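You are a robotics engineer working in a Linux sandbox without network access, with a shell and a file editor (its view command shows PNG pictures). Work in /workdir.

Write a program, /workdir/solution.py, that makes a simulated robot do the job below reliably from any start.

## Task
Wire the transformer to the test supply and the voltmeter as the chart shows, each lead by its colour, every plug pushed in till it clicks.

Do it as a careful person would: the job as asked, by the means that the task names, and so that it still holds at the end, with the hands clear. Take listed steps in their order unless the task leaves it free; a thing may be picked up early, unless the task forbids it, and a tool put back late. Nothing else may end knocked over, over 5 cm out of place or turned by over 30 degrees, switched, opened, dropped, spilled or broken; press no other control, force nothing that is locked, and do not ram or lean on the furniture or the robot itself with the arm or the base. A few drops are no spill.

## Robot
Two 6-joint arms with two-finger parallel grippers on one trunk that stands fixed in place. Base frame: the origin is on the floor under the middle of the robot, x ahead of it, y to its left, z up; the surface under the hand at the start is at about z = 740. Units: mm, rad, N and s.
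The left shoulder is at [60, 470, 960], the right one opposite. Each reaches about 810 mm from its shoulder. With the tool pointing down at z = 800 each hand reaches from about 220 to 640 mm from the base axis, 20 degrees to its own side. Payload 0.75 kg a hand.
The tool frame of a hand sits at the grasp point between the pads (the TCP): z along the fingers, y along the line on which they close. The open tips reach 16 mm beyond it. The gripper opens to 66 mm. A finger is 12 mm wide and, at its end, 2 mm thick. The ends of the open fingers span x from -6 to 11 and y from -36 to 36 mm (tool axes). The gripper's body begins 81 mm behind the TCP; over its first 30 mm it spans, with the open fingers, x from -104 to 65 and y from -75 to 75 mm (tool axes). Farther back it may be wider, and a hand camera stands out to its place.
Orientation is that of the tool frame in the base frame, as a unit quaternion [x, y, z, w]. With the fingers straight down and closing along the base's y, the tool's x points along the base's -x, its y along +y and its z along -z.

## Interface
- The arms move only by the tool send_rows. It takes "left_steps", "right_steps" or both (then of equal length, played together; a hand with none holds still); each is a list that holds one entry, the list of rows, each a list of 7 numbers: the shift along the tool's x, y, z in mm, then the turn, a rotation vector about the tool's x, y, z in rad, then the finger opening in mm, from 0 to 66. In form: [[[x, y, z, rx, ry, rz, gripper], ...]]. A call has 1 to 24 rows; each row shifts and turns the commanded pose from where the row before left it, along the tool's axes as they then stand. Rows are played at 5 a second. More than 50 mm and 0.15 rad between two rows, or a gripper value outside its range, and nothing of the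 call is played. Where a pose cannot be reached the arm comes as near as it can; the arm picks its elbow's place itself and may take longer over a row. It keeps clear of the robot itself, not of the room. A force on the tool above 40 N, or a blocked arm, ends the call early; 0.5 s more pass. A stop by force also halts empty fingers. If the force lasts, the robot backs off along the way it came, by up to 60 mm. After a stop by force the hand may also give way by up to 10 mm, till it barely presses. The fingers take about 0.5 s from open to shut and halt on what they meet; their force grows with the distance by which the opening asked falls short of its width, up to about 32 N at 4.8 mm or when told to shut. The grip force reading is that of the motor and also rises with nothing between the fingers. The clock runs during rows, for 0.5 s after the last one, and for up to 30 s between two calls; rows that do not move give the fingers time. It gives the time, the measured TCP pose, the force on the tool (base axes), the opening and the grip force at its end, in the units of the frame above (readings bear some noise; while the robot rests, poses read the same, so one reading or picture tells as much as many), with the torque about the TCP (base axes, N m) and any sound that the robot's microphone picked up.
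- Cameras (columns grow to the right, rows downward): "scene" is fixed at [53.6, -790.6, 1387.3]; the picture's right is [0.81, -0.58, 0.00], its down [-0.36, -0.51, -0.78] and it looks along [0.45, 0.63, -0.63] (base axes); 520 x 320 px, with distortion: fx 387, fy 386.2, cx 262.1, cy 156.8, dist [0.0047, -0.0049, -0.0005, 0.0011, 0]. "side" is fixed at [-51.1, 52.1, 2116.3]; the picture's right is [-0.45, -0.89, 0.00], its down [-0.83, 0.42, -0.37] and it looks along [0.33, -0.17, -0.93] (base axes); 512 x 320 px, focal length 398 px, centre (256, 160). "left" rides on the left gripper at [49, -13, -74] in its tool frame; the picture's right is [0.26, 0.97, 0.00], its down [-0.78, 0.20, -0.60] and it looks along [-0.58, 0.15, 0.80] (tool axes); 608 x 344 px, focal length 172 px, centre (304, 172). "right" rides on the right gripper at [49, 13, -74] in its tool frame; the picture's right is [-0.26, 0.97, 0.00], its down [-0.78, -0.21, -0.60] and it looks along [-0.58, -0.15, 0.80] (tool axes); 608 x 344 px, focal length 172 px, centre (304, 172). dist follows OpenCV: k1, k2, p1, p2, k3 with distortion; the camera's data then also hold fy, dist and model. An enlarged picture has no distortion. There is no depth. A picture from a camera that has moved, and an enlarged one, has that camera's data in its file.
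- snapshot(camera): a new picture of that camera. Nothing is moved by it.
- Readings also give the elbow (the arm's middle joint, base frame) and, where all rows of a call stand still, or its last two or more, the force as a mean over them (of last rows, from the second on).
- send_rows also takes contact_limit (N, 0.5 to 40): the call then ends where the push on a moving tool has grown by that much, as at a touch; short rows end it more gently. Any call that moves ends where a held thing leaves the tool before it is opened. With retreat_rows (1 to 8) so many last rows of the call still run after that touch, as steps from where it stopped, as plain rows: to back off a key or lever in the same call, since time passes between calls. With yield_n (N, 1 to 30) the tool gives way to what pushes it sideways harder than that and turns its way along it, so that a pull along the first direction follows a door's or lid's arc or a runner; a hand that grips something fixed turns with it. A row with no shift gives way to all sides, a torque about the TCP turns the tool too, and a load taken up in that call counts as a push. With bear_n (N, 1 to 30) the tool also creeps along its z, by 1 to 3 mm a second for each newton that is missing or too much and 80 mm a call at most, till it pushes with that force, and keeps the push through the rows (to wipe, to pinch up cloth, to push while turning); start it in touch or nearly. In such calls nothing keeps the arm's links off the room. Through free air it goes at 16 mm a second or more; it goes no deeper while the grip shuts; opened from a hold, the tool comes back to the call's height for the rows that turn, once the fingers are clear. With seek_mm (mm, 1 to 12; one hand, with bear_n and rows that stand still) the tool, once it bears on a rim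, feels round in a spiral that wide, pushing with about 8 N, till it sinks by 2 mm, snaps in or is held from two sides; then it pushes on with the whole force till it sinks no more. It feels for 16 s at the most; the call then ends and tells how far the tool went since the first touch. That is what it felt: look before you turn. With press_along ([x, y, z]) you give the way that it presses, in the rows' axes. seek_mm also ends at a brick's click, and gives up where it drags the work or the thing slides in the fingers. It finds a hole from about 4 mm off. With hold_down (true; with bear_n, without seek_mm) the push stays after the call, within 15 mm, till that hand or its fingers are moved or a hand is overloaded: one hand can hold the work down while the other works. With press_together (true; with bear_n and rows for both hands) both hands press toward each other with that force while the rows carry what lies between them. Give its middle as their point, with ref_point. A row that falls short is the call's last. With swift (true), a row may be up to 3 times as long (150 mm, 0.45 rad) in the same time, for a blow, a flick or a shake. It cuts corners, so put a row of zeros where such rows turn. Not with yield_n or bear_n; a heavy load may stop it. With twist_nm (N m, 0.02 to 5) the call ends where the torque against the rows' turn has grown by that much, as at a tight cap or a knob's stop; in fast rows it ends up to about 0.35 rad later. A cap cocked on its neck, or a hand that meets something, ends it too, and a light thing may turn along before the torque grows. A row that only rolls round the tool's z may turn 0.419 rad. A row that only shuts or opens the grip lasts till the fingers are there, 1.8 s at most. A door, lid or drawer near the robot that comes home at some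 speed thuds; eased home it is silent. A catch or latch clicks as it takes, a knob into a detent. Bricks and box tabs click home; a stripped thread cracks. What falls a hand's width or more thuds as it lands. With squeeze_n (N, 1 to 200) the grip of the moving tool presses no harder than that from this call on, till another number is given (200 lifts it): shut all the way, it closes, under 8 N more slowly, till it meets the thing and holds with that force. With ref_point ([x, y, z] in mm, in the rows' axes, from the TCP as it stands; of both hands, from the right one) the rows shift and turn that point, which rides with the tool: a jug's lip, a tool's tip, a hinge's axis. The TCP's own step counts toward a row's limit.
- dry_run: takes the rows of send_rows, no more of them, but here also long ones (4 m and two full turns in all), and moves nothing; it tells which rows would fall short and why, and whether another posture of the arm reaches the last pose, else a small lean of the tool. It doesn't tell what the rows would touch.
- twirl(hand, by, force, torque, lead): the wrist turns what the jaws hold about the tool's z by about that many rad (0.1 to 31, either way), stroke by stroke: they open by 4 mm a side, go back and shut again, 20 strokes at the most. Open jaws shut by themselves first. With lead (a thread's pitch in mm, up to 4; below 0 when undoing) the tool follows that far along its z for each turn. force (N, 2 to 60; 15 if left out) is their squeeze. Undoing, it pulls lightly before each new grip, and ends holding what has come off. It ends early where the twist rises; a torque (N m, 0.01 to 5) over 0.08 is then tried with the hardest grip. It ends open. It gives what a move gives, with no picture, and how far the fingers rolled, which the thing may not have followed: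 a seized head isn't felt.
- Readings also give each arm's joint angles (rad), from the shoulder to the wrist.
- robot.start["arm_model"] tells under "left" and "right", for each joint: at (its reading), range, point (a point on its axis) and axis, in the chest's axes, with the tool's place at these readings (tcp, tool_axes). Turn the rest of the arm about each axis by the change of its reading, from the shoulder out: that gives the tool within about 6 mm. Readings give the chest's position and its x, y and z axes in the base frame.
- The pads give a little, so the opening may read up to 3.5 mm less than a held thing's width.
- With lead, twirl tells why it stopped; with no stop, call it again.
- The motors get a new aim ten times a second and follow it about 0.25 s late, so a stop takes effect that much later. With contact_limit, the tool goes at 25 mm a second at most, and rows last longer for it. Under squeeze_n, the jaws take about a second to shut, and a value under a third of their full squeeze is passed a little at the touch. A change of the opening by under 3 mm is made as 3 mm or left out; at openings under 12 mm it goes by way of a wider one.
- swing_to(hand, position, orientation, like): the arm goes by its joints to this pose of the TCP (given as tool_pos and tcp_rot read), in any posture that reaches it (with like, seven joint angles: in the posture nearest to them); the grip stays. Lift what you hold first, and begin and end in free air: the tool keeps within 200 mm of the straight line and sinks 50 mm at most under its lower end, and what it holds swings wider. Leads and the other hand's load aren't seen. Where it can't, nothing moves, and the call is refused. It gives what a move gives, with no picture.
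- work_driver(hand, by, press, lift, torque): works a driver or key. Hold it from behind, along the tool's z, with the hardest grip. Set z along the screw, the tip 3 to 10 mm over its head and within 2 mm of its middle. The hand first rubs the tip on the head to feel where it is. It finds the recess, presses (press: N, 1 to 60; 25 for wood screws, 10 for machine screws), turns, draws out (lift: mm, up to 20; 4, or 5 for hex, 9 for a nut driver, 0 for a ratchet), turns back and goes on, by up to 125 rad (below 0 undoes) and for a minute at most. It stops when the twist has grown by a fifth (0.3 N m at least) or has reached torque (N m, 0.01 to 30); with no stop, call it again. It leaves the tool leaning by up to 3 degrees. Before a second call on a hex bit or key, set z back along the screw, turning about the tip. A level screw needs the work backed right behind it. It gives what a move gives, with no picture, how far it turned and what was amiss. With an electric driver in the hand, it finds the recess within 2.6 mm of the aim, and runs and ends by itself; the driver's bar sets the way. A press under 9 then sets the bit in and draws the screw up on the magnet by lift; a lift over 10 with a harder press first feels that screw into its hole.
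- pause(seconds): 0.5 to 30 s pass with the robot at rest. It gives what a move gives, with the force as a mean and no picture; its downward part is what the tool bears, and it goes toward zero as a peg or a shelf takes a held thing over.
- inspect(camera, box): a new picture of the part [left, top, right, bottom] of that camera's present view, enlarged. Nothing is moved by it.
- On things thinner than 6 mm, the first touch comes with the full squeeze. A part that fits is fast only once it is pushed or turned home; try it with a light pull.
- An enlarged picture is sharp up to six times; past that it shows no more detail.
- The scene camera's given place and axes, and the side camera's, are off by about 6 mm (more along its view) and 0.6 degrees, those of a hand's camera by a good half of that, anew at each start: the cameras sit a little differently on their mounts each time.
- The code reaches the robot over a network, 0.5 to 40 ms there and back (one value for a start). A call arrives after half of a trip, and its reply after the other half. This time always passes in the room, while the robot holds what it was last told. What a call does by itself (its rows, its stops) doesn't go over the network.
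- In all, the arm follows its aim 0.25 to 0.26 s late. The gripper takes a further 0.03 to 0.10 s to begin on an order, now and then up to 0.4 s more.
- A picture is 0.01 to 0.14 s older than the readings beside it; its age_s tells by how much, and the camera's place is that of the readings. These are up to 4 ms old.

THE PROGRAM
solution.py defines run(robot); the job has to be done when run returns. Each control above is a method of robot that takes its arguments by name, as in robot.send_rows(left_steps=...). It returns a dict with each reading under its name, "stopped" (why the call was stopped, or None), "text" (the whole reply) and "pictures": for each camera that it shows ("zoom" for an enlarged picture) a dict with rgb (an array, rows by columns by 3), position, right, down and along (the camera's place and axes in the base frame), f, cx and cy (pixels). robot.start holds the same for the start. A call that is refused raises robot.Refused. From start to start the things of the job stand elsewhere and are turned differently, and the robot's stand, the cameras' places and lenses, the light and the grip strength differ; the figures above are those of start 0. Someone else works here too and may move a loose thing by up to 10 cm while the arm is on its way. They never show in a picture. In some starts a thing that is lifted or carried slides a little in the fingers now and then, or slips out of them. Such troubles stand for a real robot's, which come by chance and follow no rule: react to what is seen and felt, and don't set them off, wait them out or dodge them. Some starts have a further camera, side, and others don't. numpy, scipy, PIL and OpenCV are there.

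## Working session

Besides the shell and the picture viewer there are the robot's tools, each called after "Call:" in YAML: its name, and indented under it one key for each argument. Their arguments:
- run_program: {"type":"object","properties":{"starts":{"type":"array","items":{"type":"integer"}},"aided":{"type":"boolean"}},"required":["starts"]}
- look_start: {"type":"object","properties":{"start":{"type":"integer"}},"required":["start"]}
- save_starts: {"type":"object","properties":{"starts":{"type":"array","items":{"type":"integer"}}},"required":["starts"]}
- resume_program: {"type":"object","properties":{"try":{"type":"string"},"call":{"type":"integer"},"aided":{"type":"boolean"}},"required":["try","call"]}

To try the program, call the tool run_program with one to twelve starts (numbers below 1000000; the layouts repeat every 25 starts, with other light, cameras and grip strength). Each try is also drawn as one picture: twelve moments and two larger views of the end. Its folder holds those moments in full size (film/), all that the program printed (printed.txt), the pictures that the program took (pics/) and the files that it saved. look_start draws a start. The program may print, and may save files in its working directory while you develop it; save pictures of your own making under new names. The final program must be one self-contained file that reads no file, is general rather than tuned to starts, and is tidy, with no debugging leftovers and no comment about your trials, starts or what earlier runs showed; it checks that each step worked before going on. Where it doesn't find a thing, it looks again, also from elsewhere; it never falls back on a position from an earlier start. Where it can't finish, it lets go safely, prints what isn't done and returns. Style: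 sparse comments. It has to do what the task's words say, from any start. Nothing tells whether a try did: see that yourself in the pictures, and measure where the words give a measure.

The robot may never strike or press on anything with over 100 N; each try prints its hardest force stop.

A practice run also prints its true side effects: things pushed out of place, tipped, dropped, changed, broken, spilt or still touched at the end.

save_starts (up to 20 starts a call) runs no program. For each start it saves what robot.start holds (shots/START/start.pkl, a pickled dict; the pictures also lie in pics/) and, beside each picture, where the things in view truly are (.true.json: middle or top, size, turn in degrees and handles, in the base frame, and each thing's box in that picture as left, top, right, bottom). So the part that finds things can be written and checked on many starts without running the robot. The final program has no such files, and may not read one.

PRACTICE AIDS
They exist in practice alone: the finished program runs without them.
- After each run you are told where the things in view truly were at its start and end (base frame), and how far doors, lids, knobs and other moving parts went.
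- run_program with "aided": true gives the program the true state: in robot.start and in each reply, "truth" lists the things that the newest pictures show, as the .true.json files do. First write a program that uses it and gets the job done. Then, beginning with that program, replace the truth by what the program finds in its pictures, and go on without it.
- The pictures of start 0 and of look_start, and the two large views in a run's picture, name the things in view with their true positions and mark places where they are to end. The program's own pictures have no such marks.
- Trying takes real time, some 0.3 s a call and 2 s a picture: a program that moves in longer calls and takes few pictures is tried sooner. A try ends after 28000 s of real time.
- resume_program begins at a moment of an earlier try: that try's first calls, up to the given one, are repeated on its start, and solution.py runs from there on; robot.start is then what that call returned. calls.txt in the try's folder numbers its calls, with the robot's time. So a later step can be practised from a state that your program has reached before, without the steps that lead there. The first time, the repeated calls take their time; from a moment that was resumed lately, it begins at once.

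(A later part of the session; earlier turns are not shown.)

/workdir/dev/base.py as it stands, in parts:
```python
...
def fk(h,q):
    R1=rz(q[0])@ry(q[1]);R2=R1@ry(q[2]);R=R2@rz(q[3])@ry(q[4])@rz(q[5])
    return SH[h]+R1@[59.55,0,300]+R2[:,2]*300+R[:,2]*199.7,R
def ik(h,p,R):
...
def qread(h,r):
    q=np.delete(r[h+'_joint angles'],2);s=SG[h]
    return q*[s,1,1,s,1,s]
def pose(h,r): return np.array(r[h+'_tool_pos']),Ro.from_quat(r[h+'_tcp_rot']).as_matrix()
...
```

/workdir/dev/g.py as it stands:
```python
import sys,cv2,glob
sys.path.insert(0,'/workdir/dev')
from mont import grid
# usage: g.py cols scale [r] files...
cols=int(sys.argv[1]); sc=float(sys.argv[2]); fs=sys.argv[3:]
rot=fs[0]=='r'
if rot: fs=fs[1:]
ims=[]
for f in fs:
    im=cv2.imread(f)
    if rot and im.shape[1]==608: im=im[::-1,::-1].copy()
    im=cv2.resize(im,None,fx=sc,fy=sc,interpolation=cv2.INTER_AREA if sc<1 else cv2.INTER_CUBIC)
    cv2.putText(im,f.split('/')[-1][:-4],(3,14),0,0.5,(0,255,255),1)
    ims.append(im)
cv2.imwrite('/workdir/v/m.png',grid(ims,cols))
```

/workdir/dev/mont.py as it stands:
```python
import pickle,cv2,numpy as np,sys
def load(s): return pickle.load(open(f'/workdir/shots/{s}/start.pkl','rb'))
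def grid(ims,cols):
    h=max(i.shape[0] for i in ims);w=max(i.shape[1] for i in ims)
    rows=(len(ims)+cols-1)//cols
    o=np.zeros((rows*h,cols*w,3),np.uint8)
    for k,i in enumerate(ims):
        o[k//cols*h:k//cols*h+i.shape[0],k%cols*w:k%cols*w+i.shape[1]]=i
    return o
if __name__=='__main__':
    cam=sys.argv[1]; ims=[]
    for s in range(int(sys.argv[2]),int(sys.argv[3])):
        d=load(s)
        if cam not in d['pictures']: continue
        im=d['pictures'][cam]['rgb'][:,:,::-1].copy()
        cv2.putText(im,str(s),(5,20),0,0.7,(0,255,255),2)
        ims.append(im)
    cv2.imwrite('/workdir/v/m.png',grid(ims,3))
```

Call:
run_program:
  starts: [3,8,1]
  aided: true

```text
start 3: the program ran to its end; ended at 131 s after 139 calls; force stops 0; side effects: none; picture: runs/004_start3/film.png
truly, at the start (base frame, mm): brown lead middle [275.0, 200.0, 743.0]; brown plug middle [382.0, 232.0, 746.0], turned -92.0 degrees; brown plug middle [380.0, 160.0, 746.0], turned -92.0 degrees; blue lead middle [285.0, 336.0, 743.0]; blue plug middle [397.0, 344.0, 746.0], turned -105.0 degrees; blue plug middle [379.0, 274.0, 746.0], turned -105.0 degrees; green lead middle [332.0, 55.0, 743.0]; green plug middle [443.0, 72.0, 746.0], turned -100.0 degrees; green plug middle [431.0, 2.0, 746.0], turned -100.0 degrees; black lead middle [362.0, -200.0, 743.0]; black plug middle [472.0, -178.0, 746.0], turned -97.0 degrees; black plug middle [462.0, -249.0, 746.0], turned -97.0 degrees; red lead middle [315.0, -75.0, 743.0]; red plug middle [423.0, -48.0, 746.0], turned -95.0 degrees; red plug middle [418.0, -120.0, 746.0], turned -95.0 degrees; rewound transformer middle [587.0, 50.0, 792.0], turned -90.0 degrees
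truly, at the end (base frame, mm): brown lead middle [275.0, 200.0, 743.0]; brown plug middle [382.0, 232.0, 746.0], turned -92.0 degrees; brown plug middle [380.0, 160.0, 746.0], turned -92.0 degrees; blue lead middle [285.0, 336.0, 743.0]; blue plug middle [397.0, 344.0, 746.0], turned -105.0 degrees; blue plug middle [379.0, 274.0, 746.0], turned -105.0 degrees; green lead middle [332.0, 55.0, 743.0]; green plug middle [443.0, 72.0, 746.0], turned -100.0 degrees; green plug middle [431.0, 2.0, 746.0], turned -100.0 degrees; black lead middle [362.0, -200.0, 743.0]; black plug middle [472.0, -178.0, 746.0], turned -97.0 degrees; black plug middle [462.0, -249.0, 746.0], turned -97.0 degrees; red lead middle [315.0, -75.0, 743.0]; red plug middle [423.0, -48.0, 746.0], turned -95.0 degrees; red plug middle [418.0, -120.0, 746.0], turned -95.0 degrees; rewound transformer middle [587.0, 50.0, 792.0], turned -90.0 degrees
1 right to [ 330. -330. 1000.] err [ 0.1  2.6 -2.7] F [8.6, 8.6, 3.1] gap 66.1 0.1 3.2  
2 left to [400. 260. 900.] err [-1.  -2.4  7.4] F [2.2, -2.8, 6.2] gap 66.1 0.0 5.8  
3 left to [390. 260. 860.] err [ 1.9 -0.8  7.3] F [2.4, -1.5, 7.0] gap 66.1 0.2 7.5  
6 left to [460. 260. 810.] err [-3.4 -0.2  2.4] F [-10.0, 5.4, 5.0] gap 66.1 0.0 9.6  
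9 left to [390. 180. 860.] err [ -2.4   5.2 -12. ] F [0.0, 3.3, -9.5] gap 66.1 0.1 11.9  
12 left to [460. 180. 810.] err [-2.9 -0.2  3.1] F [-10.2, 8.6, 5.0] gap 66.1 0.1 14.1  
15 left to [390. 110. 860.] err [ -1.3   5.9 -15.7] F [-0.7, 3.5, -8.8] gap 66.1 0.0 16.4  
18 left to [460. 110. 810.] err [-1.3  1.8  2.4] F [-8.9, 10.1, 4.0] gap 66.1 0.0 18.6  
21 left to [450. 180. 830.] err [ -0.8  -0.2 -10.9] F [9.9, -11.4, -6.1] gap 66.1 0.1 20.1  
62 left to [450. 180. 830.] err [-1.5  3.5 -6.5] F [-2.7, 3.4, -3.0] gap 30.0 0.0 58.4  
64 left to [450. 180. 830.] err [-1.7  2.8 -6.2] F [0.8, 0.7, -2.7] gap 12.9 0.0 59.9  
66 left to [450. 180. 830.] err [-1.9  3.1 -5.8] F [-5.6, 5.5, -3.1] gap 0.0 26.0 61.5  
69 left to [450. 180. 830.] err [-1.7  2.  -5.6] F [2.7, -3.2, -2.2] gap 65.7 0.1 62.6  
70 left to [ 330.  330. 1000.] err [ 1.  -1.6 -2.8] F [4.7, -4.6, -4.1] gap 65.7 0.1 65.9  
71 right to [ 400. -135.  900.] err [-2.1 -2.6  4.4] F [-8.5, -12.5, -1.0] gap 66.1 0.1 69.0  
72 right to [ 390. -135.  860.] err [2.6 1.5 8.5] F [2.4, 2.3, 6.4] gap 66.1 0.1 70.7  
75 right to [ 460. -135.  810.] err [-1.9  1.9  4. ] F [-7.5, -7.6, 4.5] gap 66.1 0.0 72.9  
78 right to [390. -70. 860.] err [ -2.4  -4.7 -15.9] F [-0.5, -1.8, -8.8] gap 66.1 0.1 75.2  
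81 right to [460. -70. 810.] err [-1.8 -1.1  4.9] F [-10.6, -13.1, 3.8] gap 66.1 0.0 77.3  
84 right to [390. -10. 860.] err [-0.6 -3.8 -8.7] F [-5.0, -8.5, -4.6] gap 66.1 0.0 79.7  
87 right to [460. -10. 810.] err [-1.3  0.3  3.7] F [-12.7, -18.3, 3.6] gap 66.1 0.1 81.8  
skip [390.  80. 860.]
skip [460.  80. 810.]
90 right to [450. -70. 830.] err [ -2.9  -0.4 -15.5] F [11.2, 17.4, -5.0] gap 66.1 0.0 83.4  
131 right to [450. -70. 830.] err [ -2.2  -3.1 -10.1] F [-3.5, -8.7, -4.4] gap 30.0 0.1 123.3  
133 right to [450. -70. 830.] err [-2.4 -3.  -9. ] F [-3.9, -7.9, -3.1] gap 12.9 0.2 124.6  
135 right to [450. -70. 830.] err [-2.4 -2.5 -8.5] F [-2.9, -6.2, -2.3] gap 0.0 25.3 126.1  
138 right to [450. -70. 830.] err [-2.8 -1.8 -7.4] F [-3.8, -5.1, -2.0] gap 65.7 0.1 127.3  
139 right to [ 330. -330. 1000.] err [ 0.8  3.6 -1.8] F [11.0, 7.6, 2.1] gap 65.7 0.0 131.4

start 8: the program ran to its end; ended at 138 s after 145 calls; force stops 0; side effects: none; picture: runs/004_start8/film.png
truly, at the start (base frame, mm): brown lead middle [260.0, 89.0, 743.0]; brown plug middle [372.0, 85.0, 746.0], turned -111.0 degrees; brown plug middle [347.0, 18.0, 746.0], turned -111.0 degrees; blue lead middle [440.0, 421.0, 743.0]; blue plug middle [546.0, 384.0, 746.0], turned -128.0 degrees; blue plug middle [502.0, 328.0, 746.0], turned -128.0 degrees; green lead middle [369.0, 28.0, 743.0]; green plug middle [472.0, 82.0, 746.0], turned -88.0 degrees; green plug middle [474.0, 10.0, 746.0], turned -88.0 degrees; black lead middle [344.0, -317.0, 743.0]; black plug middle [416.0, -231.0, 746.0], turned -59.0 degrees; black plug middle [453.0, -292.0, 746.0], turned -59.0 degrees; red lead middle [281.0, -112.0, 743.0]; red plug middle [388.0, -78.0, 746.0],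 turned -91.0 degrees; red plug middle [386.0, -150.0, 746.0], turned -91.0 degrees; rewound transformer middle [587.0, 0.0, 792.0], turned -90.0 degrees
truly, at the end (base frame, mm): brown lead middle [260.0, 89.0, 743.0]; brown plug middle [372.0, 85.0, 746.0], turned -111.0 degrees; brown plug middle [347.0, 18.0, 746.0], turned -111.0 degrees; blue lead middle [440.0, 421.0, 743.0]; blue plug middle [546.0, 384.0, 746.0], turned -128.0 degrees; blue plug middle [502.0, 328.0, 746.0], turned -128.0 degrees; green lead middle [369.0, 28.0, 743.0]; green plug middle [472.0, 82.0, 746.0], turned -88.0 degrees; green plug middle [474.0, 10.0, 746.0], turned -88.0 degrees; black lead middle [344.0, -317.0, 743.0]; black plug middle [416.0, -231.0, 746.0], turned -59.0 degrees; black plug middle [453.0, -292.0, 746.0], turned -59.0 degrees; red lead middle [281.0, -112.0, 743.0]; red plug middle [388.0, -78.0, 746.0], turned -91.0 degrees; red plug middle [386.0, -150.0, 746.0], turned -91.0 degrees
.1] gap 66.0 0.0 5.9  
3 left to [390. 210. 860.] err [ 1.9 -0.6  5.6] F [3.7, -2.0, 5.4] gap 66.0 0.0 7.6  
6 left to [460. 210. 810.] err [-2.8 -0.3  1.5] F [-9.3, 7.6, 5.0] gap 66.0 0.0 9.7  
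9 left to [390. 130. 860.] err [ -1.8   5.4 -12.7] F [0.2, 1.2, -8.8] gap 66.0 0.0 12.1  
12 left to [460. 130. 810.] err [-3.6 -0.8  2.8] F [-9.0, 10.9, 4.5] gap 66.0 0.2 14.2  
15 left to [390.  60. 860.] err [ -0.7   7.  -16.3] F [0.0, 3.1, -8.4] gap 66.0 0.1 16.6  
18 left to [460.  60. 810.] err [-2.7 -0.5  1. ] F [-10.4, 12.9, 4.1] gap 66.0 0.0 18.7  
21 left to [450. 130. 830.] err [ -2.7   0.3 -12.9] F [10.4, -13.7, -5.4] gap 66.0 0.2 20.3  
62 left to [450. 130. 830.] err [-1.7  2.2 -8.1] F [-2.1, 1.7, -3.5] gap 30.0 0.1 58.7  
64 left to [450. 130. 830.] err [-2.1  1.8 -8.1] F [-0.9, 0.6, -4.2] gap 13.0 0.0 60.3  
66 left to [450. 130. 830.] err [-1.7  2.  -7.4] F [-2.1, 3.0, -4.4] gap 0.0 21.4 61.6  
69 left to [450. 130. 830.] err [-1.7  2.5 -7.5] F [-3.4, 5.8, -3.0] gap 66.0 0.0 62.8  
70 left to [ 330.  330. 1000.] err [ 0.9 -2.7 -1.1] F [9.9, -8.4, 2.1] gap 66.0 0.0 66.5  
71 right to [ 400. -185.  900.] err [-0.6 -4.6  3.3] F [-8.9, -11.4, 1.7] gap 66.0 0.1 69.2  
72 right to [ 390. -185.  860.] err [3.1 2.1 9. ] F [2.4, 1.5, 5.8] gap 66.0 0.1 70.9  
75 right to [ 460. -185.  810.] err [-1.4 -0.6  5.2] F [-9.9, -9.2, 4.8] gap 66.0 0.0 73.0  
78 right to [ 390. -120.  860.] err [ -1.7  -5.5 -15.1] F [0.1, -1.7, -9.5] gap 66.0 0.0 75.4  
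81 right to [ 460. -120.  810.] err [-1.9 -0.3  3.8] F [-6.9, -5.7, 5.0] gap 66.0 0.1 77.5  
84 right to [390. -60. 860.] err [ -1.   -5.7 -17.7] F [-0.4, -2.2, -8.7] gap 66.0 0.1 79.9  
87 right to [460. -60. 810.] err [-2.8 -1.2  3.5] F [-11.5, -14.3, 4.5] gap 66.0 0.1 82.0  
90 right to [390.  30. 860.] err [ 1.1 -4.   3.9] F [-11.1, -23.4, -0.4] gap 66.0 0.1 84.6  
93 right to [460.  30. 810.] err [-0.1  2.   4.8] F [3.2, 7.0, 4.9] gap 66.0 0.0 86.7  
96 right to [ 450. -120.  830.] err [ -2.6  -2.2 -13.5] F [10.6, 15.4, -6.5] gap 66.0 0.2 89.1  
137 right to [ 450. -120.  830.] err [-1.6 -4.1 -8. ] F [-5.5, -6.5, -4.2] gap 30.0 0.0 129.4  
139 right to [ 450. -120.  830.] err [-1.6 -4.2 -7.5] F [-2.4, -6.0, -4.2] gap 13.0 0.1 131.0  
141 right to [ 450. -120.  830.] err [-1.2 -3.5 -7. ] F [1.2, 2.7, -2.4] gap 0.0 21.3 132.5  
144 right to [ 450. -120.  830.] err [-1.1 -3.4 -6.7] F [-0.6, -2.2, -3.6] gap 66.0 0.0 134.1  
145 right to [ 330. -330. 1000.] err [ 2.1  1.5 -0.3] F [10.5, 8.5, 0.3] gap 66.0 0.0 137.8

start 1: the program ran to its end; ended at 135 s after 145 calls; force stops 0; side effects: none; picture: runs/004_start1/film.png
truly, at the start (base frame, mm): brown lead middle [350.0, 126.0, 743.0]; brown plug middle [461.0, 143.0, 746.0], turned -100.0 degrees; brown plug middle [448.0, 72.0, 746.0], turned -100.0 degrees; blue lead middle [355.0, 242.0, 743.0]; blue plug middle [452.0, 298.0, 746.0], turned -79.0 degrees; blue plug middle [466.0, 227.0, 746.0], turned -79.0 degrees; green lead middle [293.0, -39.0, 743.0]; green plug middle [403.0, 20.0, 746.0], turned -71.0 degrees; green plug middle [392.0, -65.0, 746.0], turned -81.0 degrees; black lead middle [312.0, -355.0, 743.0]; black plug middle [395.0, -278.0, 746.0], turned -66.0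 degrees; black plug middle [424.0, -344.0, 746.0], turned -66.0 degrees; red lead middle [309.0, -137.0, 743.0]; red plug middle [412.0, -109.0, 746.0], turned -94.0 degrees; red plug middle [418.0, -177.0, 746.0], turned -94.0 degrees; rewound transformer middle [587.0, -50.0, 792.0], turned -90.0 degrees
truly, at the end (base frame, mm): brown lead middle [350.0, 126.0, 743.0]; brown plug middle [461.0, 143.0, 746.0], turned -100.0 degrees; brown plug middle [448.0, 72.0, 746.0], turned -100.0 degrees; blue lead middle [355.0, 242.0, 743.0]; blue plug middle [452.0, 298.0, 746.0], turned -79.0 degrees; blue plug middle [466.0, 227.0, 746.0], turned -79.0 degrees; green lead middle [293.0, -39.0, 743.0]; green plug middle [403.0, 20.0, 746.0], turned -71.0 degrees; green plug middle [392.0, -65.0, 746.0], turned -81.0 degrees; black lead middle [312.0, -355.0, 743.0]; black plug middle [395.0, -278.0, 746.0], turned -66.0 degrees; black plug middle [424.0, -344.0, 746.0], turned -66.0 degrees; red lead middle [309.0, -137.0, 743.0]; red plug middle [412.0, -109.0, 746.0], turned -94.0 degrees; red plug middle [418.0, -177.0, 746.0], turned -94.0 degrees; rewound transformer middle [587.0, -50.0, 792.0], turned -90.0 degrees
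0.7] gap 66.0 0.0 4.7  
3 left to [390. 160. 860.] err [ 2.  -1.   7.8] F [1.9, -2.3, 6.4] gap 66.0 0.1 6.4  
6 left to [460. 160. 810.] err [-2.8  0.9  3. ] F [-8.5, 7.3, 4.7] gap 66.0 0.0 8.5  
9 left to [390.  80. 860.] err [ -0.8   5.2 -11.7] F [-1.5, 3.2, -7.4] gap 66.0 0.1 10.8  
12 left to [460.  80. 810.] err [-1.7  0.2  3.8] F [-10.0, 12.2, 3.4] gap 66.0 0.1 12.9  
15 left to [390.  10. 860.] err [1.3 2.2 2.1] F [-8.1, 17.3, -0.4] gap 66.0 0.0 15.3  
18 left to [460.  10. 810.] err [-1.5 -0.1  2. ] F [-12.0, 17.7, 4.4] gap 66.0 0.1 17.4  
21 left to [450.  80. 830.] err [ -2.3   0.1 -15.1] F [11.6, -17.3, -4.9] gap 66.0 0.1 18.9  
62 left to [450.  80. 830.] err [-1.1  3.3 -9. ] F [-1.3, 2.3, -3.3] gap 29.9 0.0 56.8  
64 left to [450.  80. 830.] err [-1.   2.9 -8.5] F [-0.5, 2.3, -2.5] gap 13.1 0.1 58.3  
66 left to [450.  80. 830.] err [-1.9  2.1 -8.6] F [-1.2, 1.7, -4.2] gap 0.0 24.4 59.8  
69 left to [450.  80. 830.] err [-1.4  2.  -7.7] F [-3.2, 5.7, -3.4] gap 66.0 0.1 61.0  
70 left to [ 330.  330. 1000.] err [ 1.5 -2.7 -0.8] F [9.9, -7.2, 1.6] gap 66.0 0.1 65.1  
71 right to [ 400. -235.  900.] err [-1.1 -2.9  2.6] F [-8.4, -9.2, 2.8] gap 66.0 0.0 67.4  
72 right to [ 390. -235.  860.] err [3.4 1.5 7.1] F [1.5, 0.5, 7.4] gap 66.0 0.0 69.1  
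75 right to [ 460. -235.  810.] err [-1.9  1.4  3. ] F [-9.8, -5.8, 5.8] gap 66.0 0.0 71.2  
78 right to [ 390. -170.  860.] err [ -1.3  -5.1 -12.5] F [1.5, -0.3, -9.0] gap 66.0 0.1 73.5  
81 right to [ 460. -170.  810.] err [-1.9  0.7  4.2] F [-9.3, -7.0, 4.7] gap 66.0 0.2 75.7  
84 right to [ 390. -110.  860.] err [ -1.2  -5.4 -14.7] F [1.2, -0.8, -8.2] gap 66.0 0.1 78.0  
87 right to [ 460. -110.  810.] err [-0.6  0.7  2.8] F [-6.8, -5.9, 4.4] gap 66.0 0.1 80.1  
90 right to [390. -20. 860.] err [ 1.7 -0.9  3.7] F [-8.1, -17.1, 0.5] gap 66.0 0.0 82.7  
93 right to [460. -20. 810.] err [-1.9  1.   5. ] F [-11.7, -17.3, 2.0] gap 66.0 0.0 84.8  
96 right to [ 450. -170.  830.] err [ -2.1  -1.1 -12.6] F [10.1, 12.0, -7.2] gap 66.0 0.0 87.1  
137 right to [ 450. -170.  830.] err [-1.7 -3.3 -8.1] F [-1.5, -1.7, -5.4] gap 29.9 0.1 127.1  
139 right to [ 450. -170.  830.] err [-1.6 -3.1 -7.8] F [0.0, 0.5, -4.0] gap 13.1 0.0 128.6  
141 right to [ 450. -170.  830.] err [-1.8 -2.9 -7.6] F [1.5, -0.2, -4.2] gap 0.0 24.5 130.1  
144 right to [ 450. -170.  830.] err [-2.1 -3.  -7.6] F [0.3, 1.1, -3.4] gap 66.0 0.0 131.2  
145 right to [ 330. -330. 1000.] err [ 1.4  1.8 -2.9] F [9.1, 7.7, -0.7] gap 66.0 0.1 134.8
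```

```bash
cd /workdir; ls runs
```

```text
003_start0
004_start1
004_start3
004_start8
```

```bash
cd /workdir; cat > dev/plot.py <<'E'
import numpy as np,cv2
COL=[(255,0,0),(0,140,0),(0,0,255),(0,0,0),(200,0,200),(0,160,200),(160,160,0)]
def plot(series,w=600,h=200,title='',lines=True):
    im=np.full((h,w,3),255,np.uint8)
    xs=np.concatenate([np.asarray(s[0],float) for s in series]);ys=np.concatenate([np.asarray(s[1],float) for s in series])
    x0,x1,y0,y1=np.nanmin(xs),np.nanmax(xs),np.nanmin(ys),np.nanmax(ys)
    X=lambda x:int(40+(x-x0)/(x1-x0+1e-9)*(w-50));Y=lambda y:int(h-15-(y-y0)/(y1-y0+1e-9)*(h-30))
    if y0<0<y1: cv2.line(im,(40,Y(0)),(w,Y(0)),(200,200,200))
    if x0<0<x1: cv2.line(im,(X(0),0),(X(0),h),(200,200,200))
    for k,s in enumerate(series):
        pts=[(X(a),Y(b)) for a,b in zip(s[0],s[1]) if np.isfinite(a+b)]
        for i,p in enumerate(pts):
            cv2.circle(im,p,2,COL[k%7],-1)
            if lines and i: cv2.line(im,pts[i-1],p,COL[k%7],1)
    for t,p in((f'{y1:.3g}',(0,20)),(f'{y0:.3g}',(0,h-15)),(f'{x0:.3g}',(40,h-2)),(f'{x1:.3g}',(w-40,h-2)),(title,(w//2,12))): cv2.putText(im,t,p,0,0.4,(0,0,0),1)
    return im
E
cat > dev/a1.py <<'E'
import sys;sys.path.insert(0,'/workdir/dev')
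from base import *;from plot import plot;from mont import grid
ims=[]
for h in('left','right'):
    log=pickle.load(open('/workdir/runs/004_start8/log.pkl','rb'))
    G=[e for e in log if e[0]=='go' and e[1]==h]
    qc=np.array([ik(h,e[2],e[3]) for e in G]);qm=np.array([qread(h,e[5]) for e in G])
    print(np.std([np.array(ik(h,*pose(h,e[5])))-qread(h,e[5]) for e in G],0)*1000, np.std([fk(h,qread(h,e[5]))[0]-pose(h,e[5])[0] for e in G],0))
    dq=np.diff(qm,axis=0)*1000;e=(qc-qm)[1:]*1000
    for j in range(6):
        ims.append(plot([(np.clip(dq[:,j],-40,40),e[:,j])],400,260,f'{h} {j} err vs dq',False))
cv2.imwrite('/workdir/v/m.png',grid(ims,3))
E
python3 dev/a1.py
```

```text
[0.59 0.7  0.95 1.55 1.31 1.85] [0.25 0.25 0.33]
[0.79 0.8  1.06 1.64 1.29 1.87] [0.25 0.4  0.39]
```

View /workdir/v/m.png

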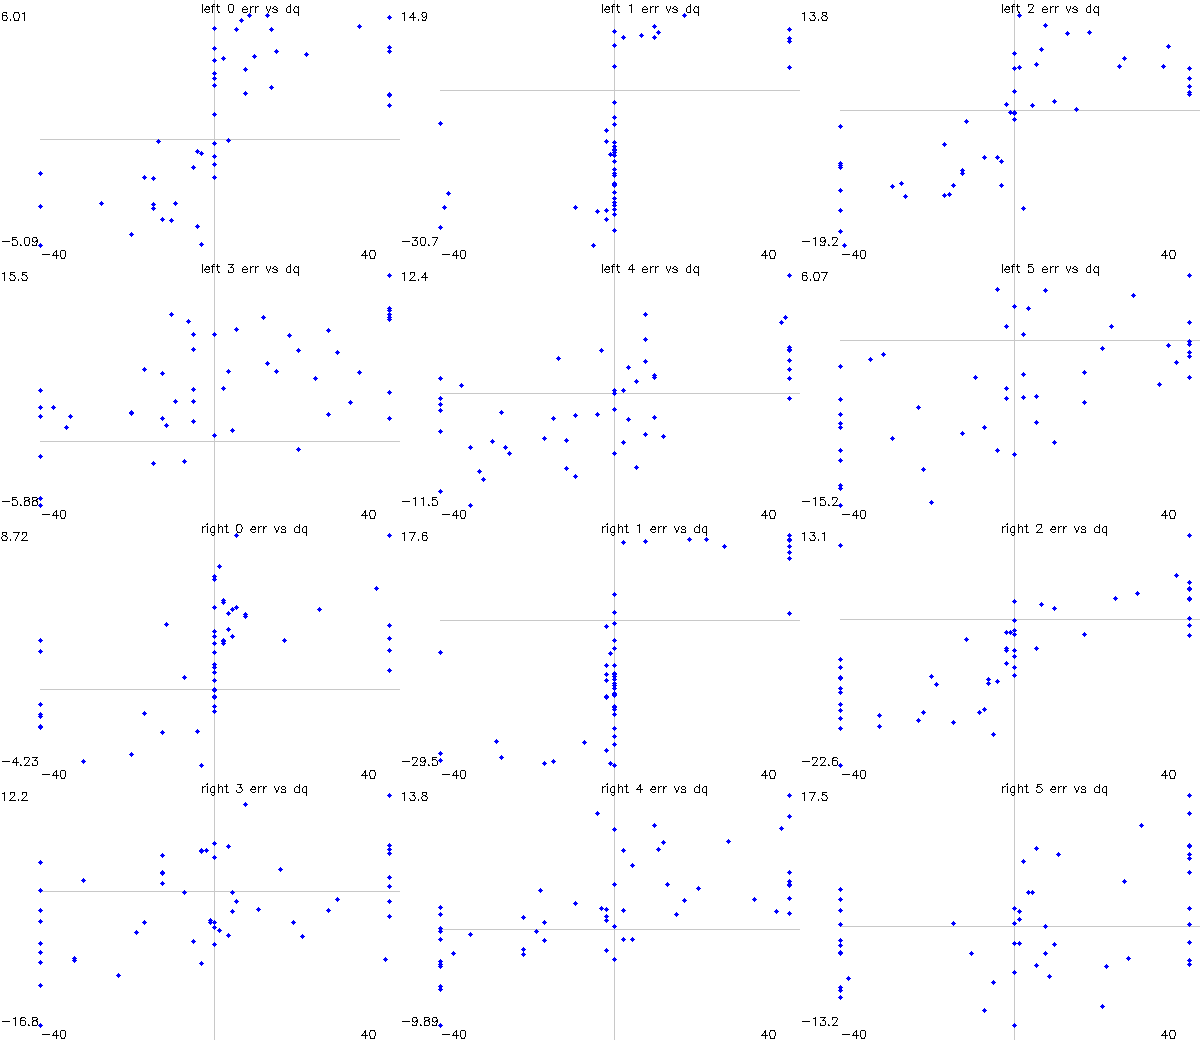

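```bash
cd /workdir; cat >> dev/base.py <<'E'
def jac(h,q):
    p,R=fk(h,q);J=np.zeros((6,6))
    for j in range(6):
        d=np.zeros(6);d[j]=1e-5;p2,R2=fk(h,q+d)
        J[:3,j]=(p2-p)/1e-5;J[3:,j]=Ro.from_matrix(R2@R.T).as_rotvec()/1e-5
    return J
E
cat > dev/a1.py <<'E'
import sys;sys.path.insert(0,'/workdir/dev')
from base import *;from plot import plot;from mont import grid
ims=[]
for h in('left',):
    log=pickle.load(open('/workdir/runs/004_start8/log.pkl','rb'))
    G=[e for e in log if e[0]=='go' and e[1]==h]
    qc=np.array([ik(h,e[2],e[3]) for e in G]);qm=np.array([qread(h,e[5]) for e in G])
    tau=np.array([jac(h,q).T@np.r_[np.array(e[5][h+'_force'])/1000,e[5][h+'_moment']] for q,e in zip(qm,G)])
    dq=np.diff(qm,axis=0)*1000;e=(qc-qm)*1000
    t=np.arange(len(G))
    for j in range(6):
        m=np.median(qm[:,j])
        ims.append(plot([(t,np.clip(qc[:,j]-m,-.05,.05)*1000),(t,np.clip(qm[:,j]-m,-.05,.05)*1000)],800,200,f'{h} {j}'))
        ims.append(plot([(e[:,j],tau[:,j])],400,200,f'{h} {j} tau vs err',False))
        ims.append(plot([(np.clip(dq[:,j],-40,40),tau[1:,j])],400,200,f'{h} {j} tau vs dq',False))
cv2.imwrite('/workdir/v/m.png',np.vstack([np.hstack(ims[i:i+3]) for i in range(0,18,3)]))
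print(G[20][5]['text']); print(G[21][5]['text'][:400])
E
python3 dev/a1.py
```

```text
time: 32.9
left_tool_pos: [447.1, 133.8, 822.4]
left_tcp_rot: [0.002, 0.968, 0.011, 0.252]
left_force: [-1.1, -0.8, -4.0]
left_moment: [0.29, 0.04, 0.12]
left_finger_gap: 66.0
left_grasp_force: 0.0
left_joint angles: [0.864, 0.564, 0.0, 1.672, -0.653, 0.681, 1.328]
left_elbow: [196.9, 310.0, 1182.1]
right_tool_pos: [329.1, -330.9, 998.0]
right_tcp_rot: [-0.001, 0.985, 0.002, 0.17]
right_force: [3.7, 2.0, -0.8]
right_moment: [-0.02, 0.06, 0.01]
right_finger_gap: 66.0
right_grasp_force: 0.0
right_joint angles: [0.6, -0.344, 0.0, 2.173, -0.218, 1.035, 0.682]
right_elbow: [23.1, -495.0, 1262.9]
left joints allow a turn about the tool's z of: [4.363, -1.745]
chest position: [-0.1, -0.2, 960.1]
chest axes: [[1.0, 0.0, 0.0], [0.0, 1.0, 0.0], [0.0, 0.0, 1.0]]
time: 34.0
left_tool_pos: [448.7, 128.8, 826.8]
left_tcp_rot: [0.001, 0.967, 0.005, 0.255]
left_force: [-5.6, 8.7, -1.8]
left_mean force: [-5.89, 8.32, -1.92]
left_moment: [-0.21, -0.15, -0.22]
left_finger_gap: 66.0
left_grasp_force: 0.1
left_joint angles: [0.869, 0.564, 0.0, 1.656, -0.648, 0.688, 1.326]
left_elbow: [196.0, 308.9, 1182.0]
right_tool_pos: [329.1, -330.9, 998.0]
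right_tcp_rot: [-0.0
```

View /workdir/v/m.png

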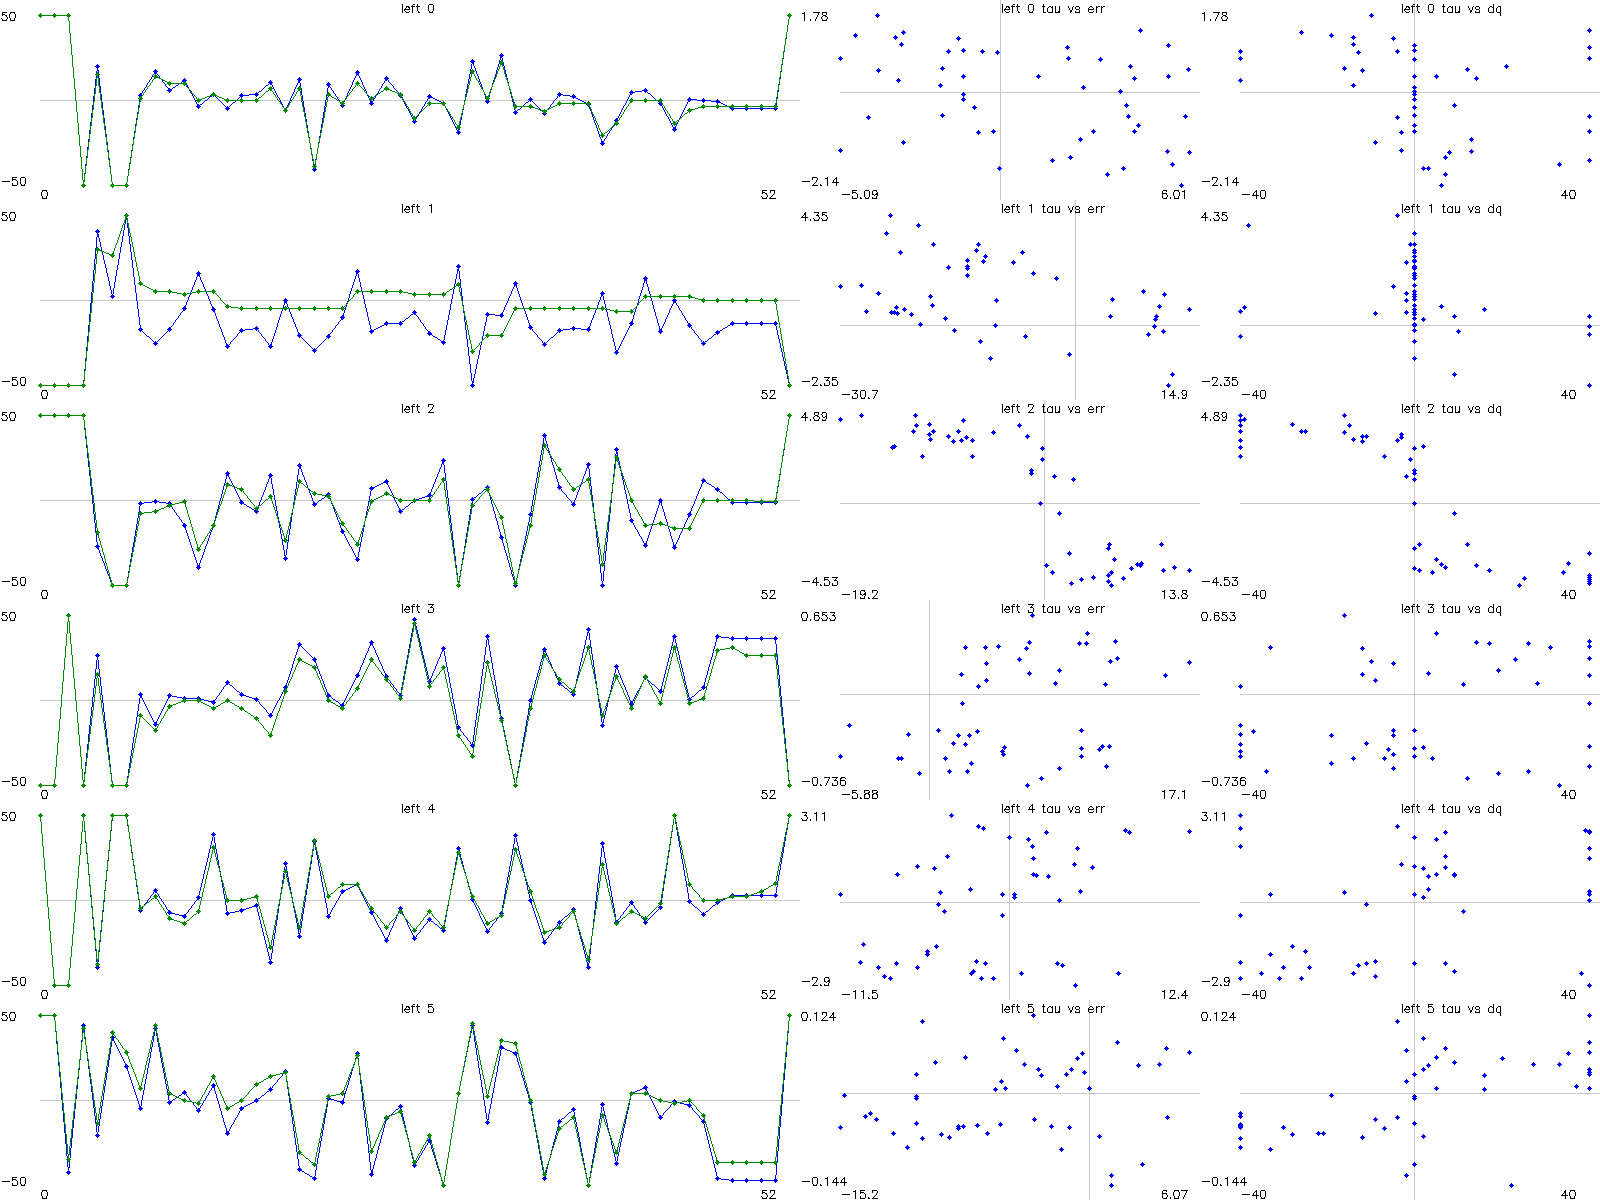

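```bash
cd /workdir/runs/004_start8/pics; ls *zoom.png | tr '\n' ' '; python3 /workdir/dev/g.py 3 1 r $(ls *zoom.png | sed -n '1,2p;4,8p;10,11p;13,15p')
```

```text
006_zoom.png 009_zoom.png 013_zoom.png 016_zoom.png 019_zoom.png 023_zoom.png 073_zoom.png 075_zoom.png 077_zoom.png 086_zoom.png 089_zoom.png 093_zoom.png 096_zoom.png 099_zoom.png 103_zoom.png 106_zoom.png 109_zoom.png 159_zoom.png 161_zoom.png 164_zoom.png 
```

View /workdir/v/m.png

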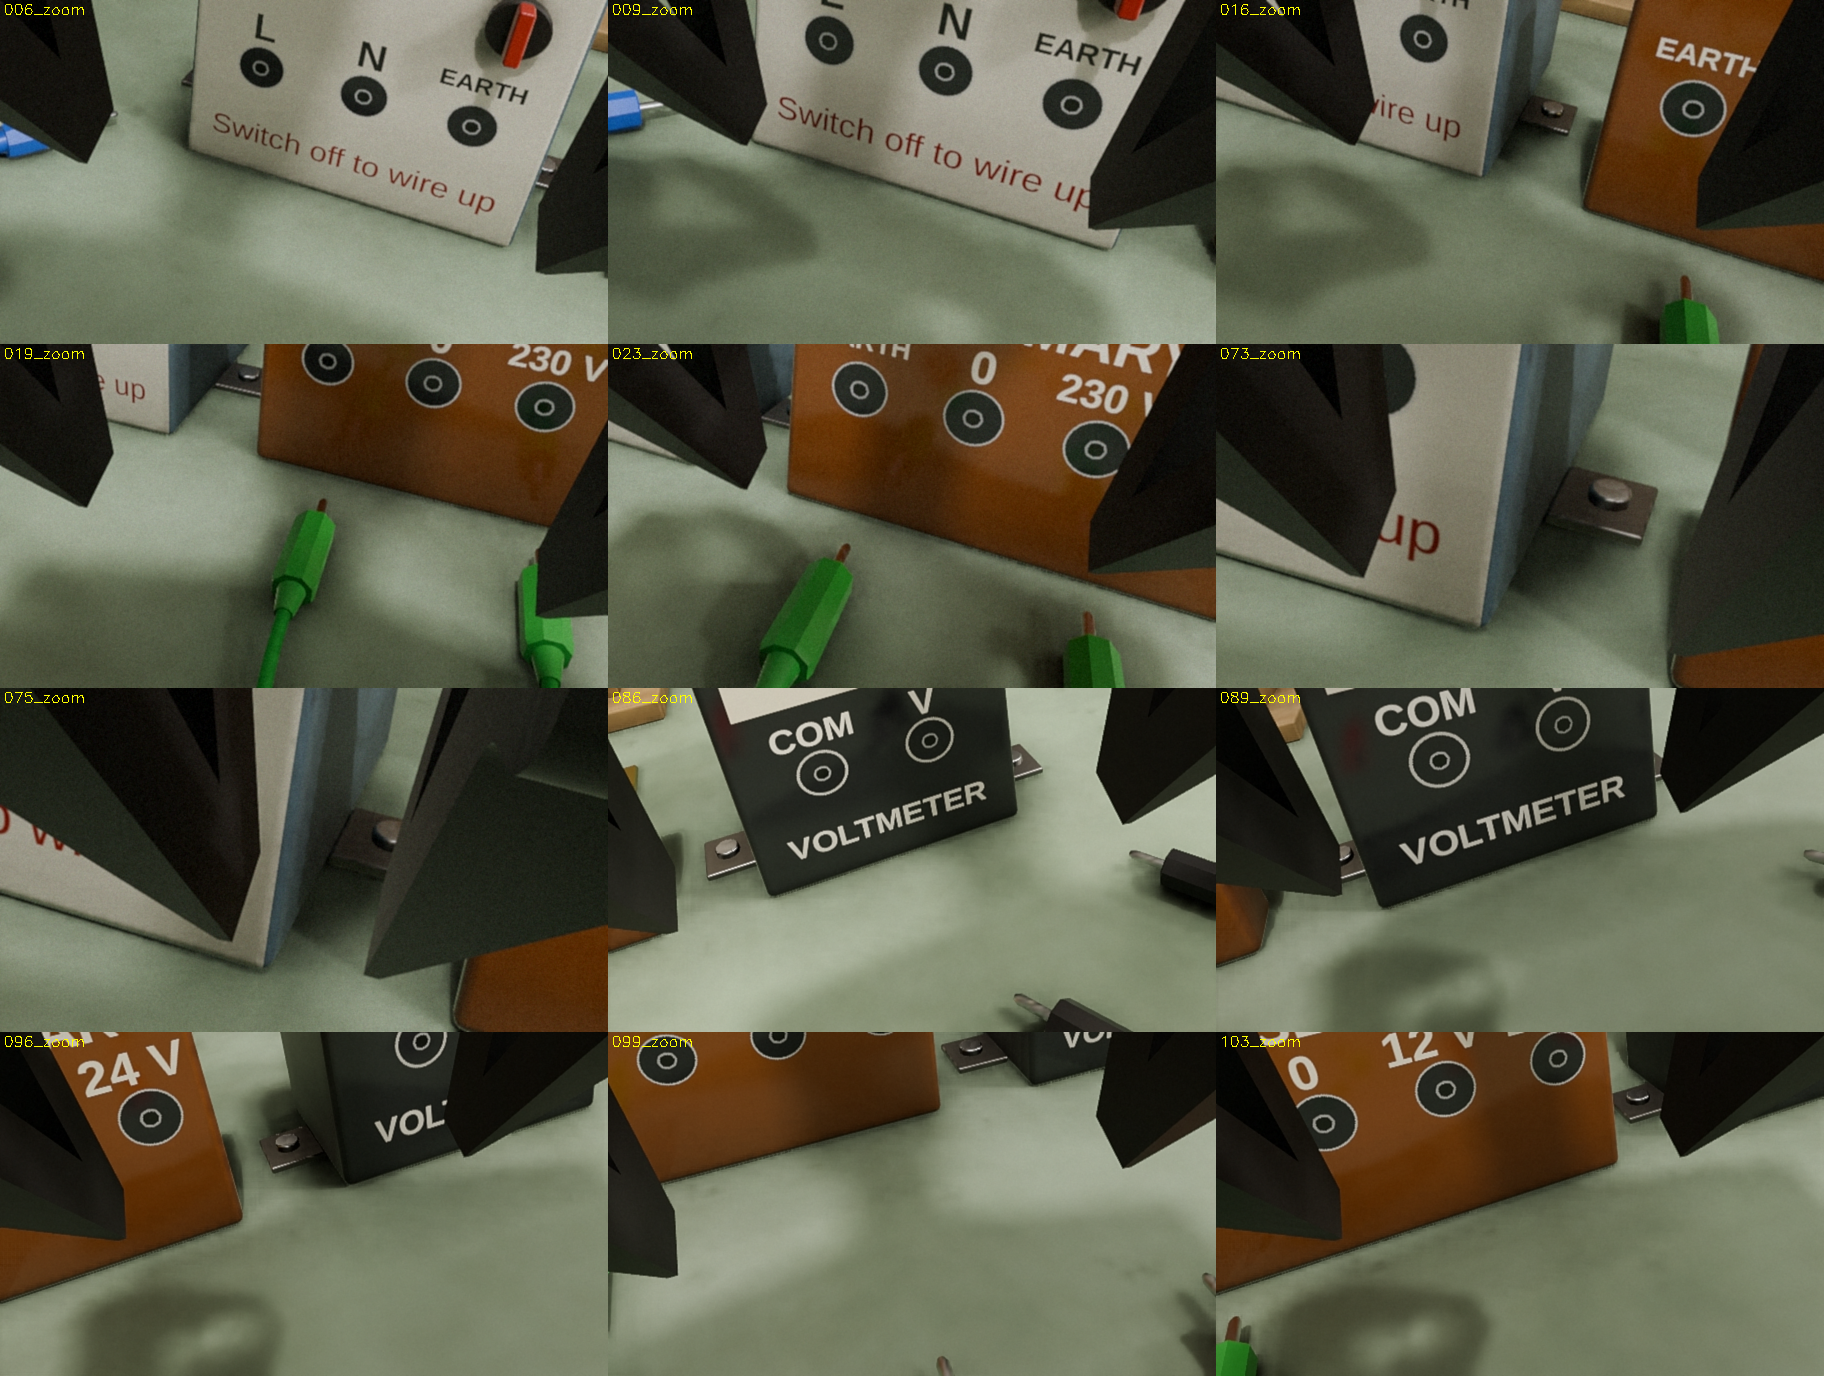

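```bash
cd /workdir; cat > dev/a2.py <<'E'
import sys,json;sys.path.insert(0,'/workdir/dev')
from base import *;from mont import load
def proj(c,P):
    d=P-np.array(c['position']);z=d@np.array(c['along'])
    return np.stack([c['cx']+c['f']*(d@np.array(c['right']))/z,c['cy']+c['f']*(d@np.array(c['down']))/z],-1)
ys=np.arange(300,-260,-1/3);zs=np.arange(900,720,-1/3)
Y,Z=np.meshgrid(ys,zs)
out=[]
for n in('016','023'):
    c=json.load(open(f'/workdir/runs/003_start0/pics/{n}_zoom.json'));im=cv2.imread(f'/workdir/runs/003_start0/pics/{n}_zoom.png')
    uv=proj(c,np.stack([Y*0+520,Y-100,Z],-1)).astype(np.float32)
    out.append(cv2.remap(im,uv[...,0],uv[...,1],cv2.INTER_CUBIC))
for s in(3,7):
    d=load(s);c=d['pictures']['scene'];T=[t for t in json.load(open(f'/workdir/shots/{s}/pics/000_scene.true.json'))['things'] if 'transf' in t['name']][0]['centre']
    uv=proj(c,np.stack([Y*0+T[0]-67,Y+T[1],Z],-1)).astype(np.float32)
    out.append(cv2.remap(c['rgb'][:,:,::-1].copy(),uv[...,0],uv[...,1],cv2.INTER_CUBIC))
out=out[:1]+out[2:]
for o in out:
    for y in range(-250,301,50): x=int((300-y)*3);cv2.line(o,(x,0),(x,12),(0,255,255));cv2.putText(o,str(y),(x,24),0,.4,(0,255,255))
    for z in range(740,900,20): x=int((900-z)*3);cv2.line(o,(0,x),(12,x),(0,255,255));cv2.putText(o,str(z-740),(14,x),0,.4,(0,255,255))
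cv2.imwrite('/workdir/v/m.png',np.vstack(out))
E
python3 dev/a2.py
```

```text
(no output)
```

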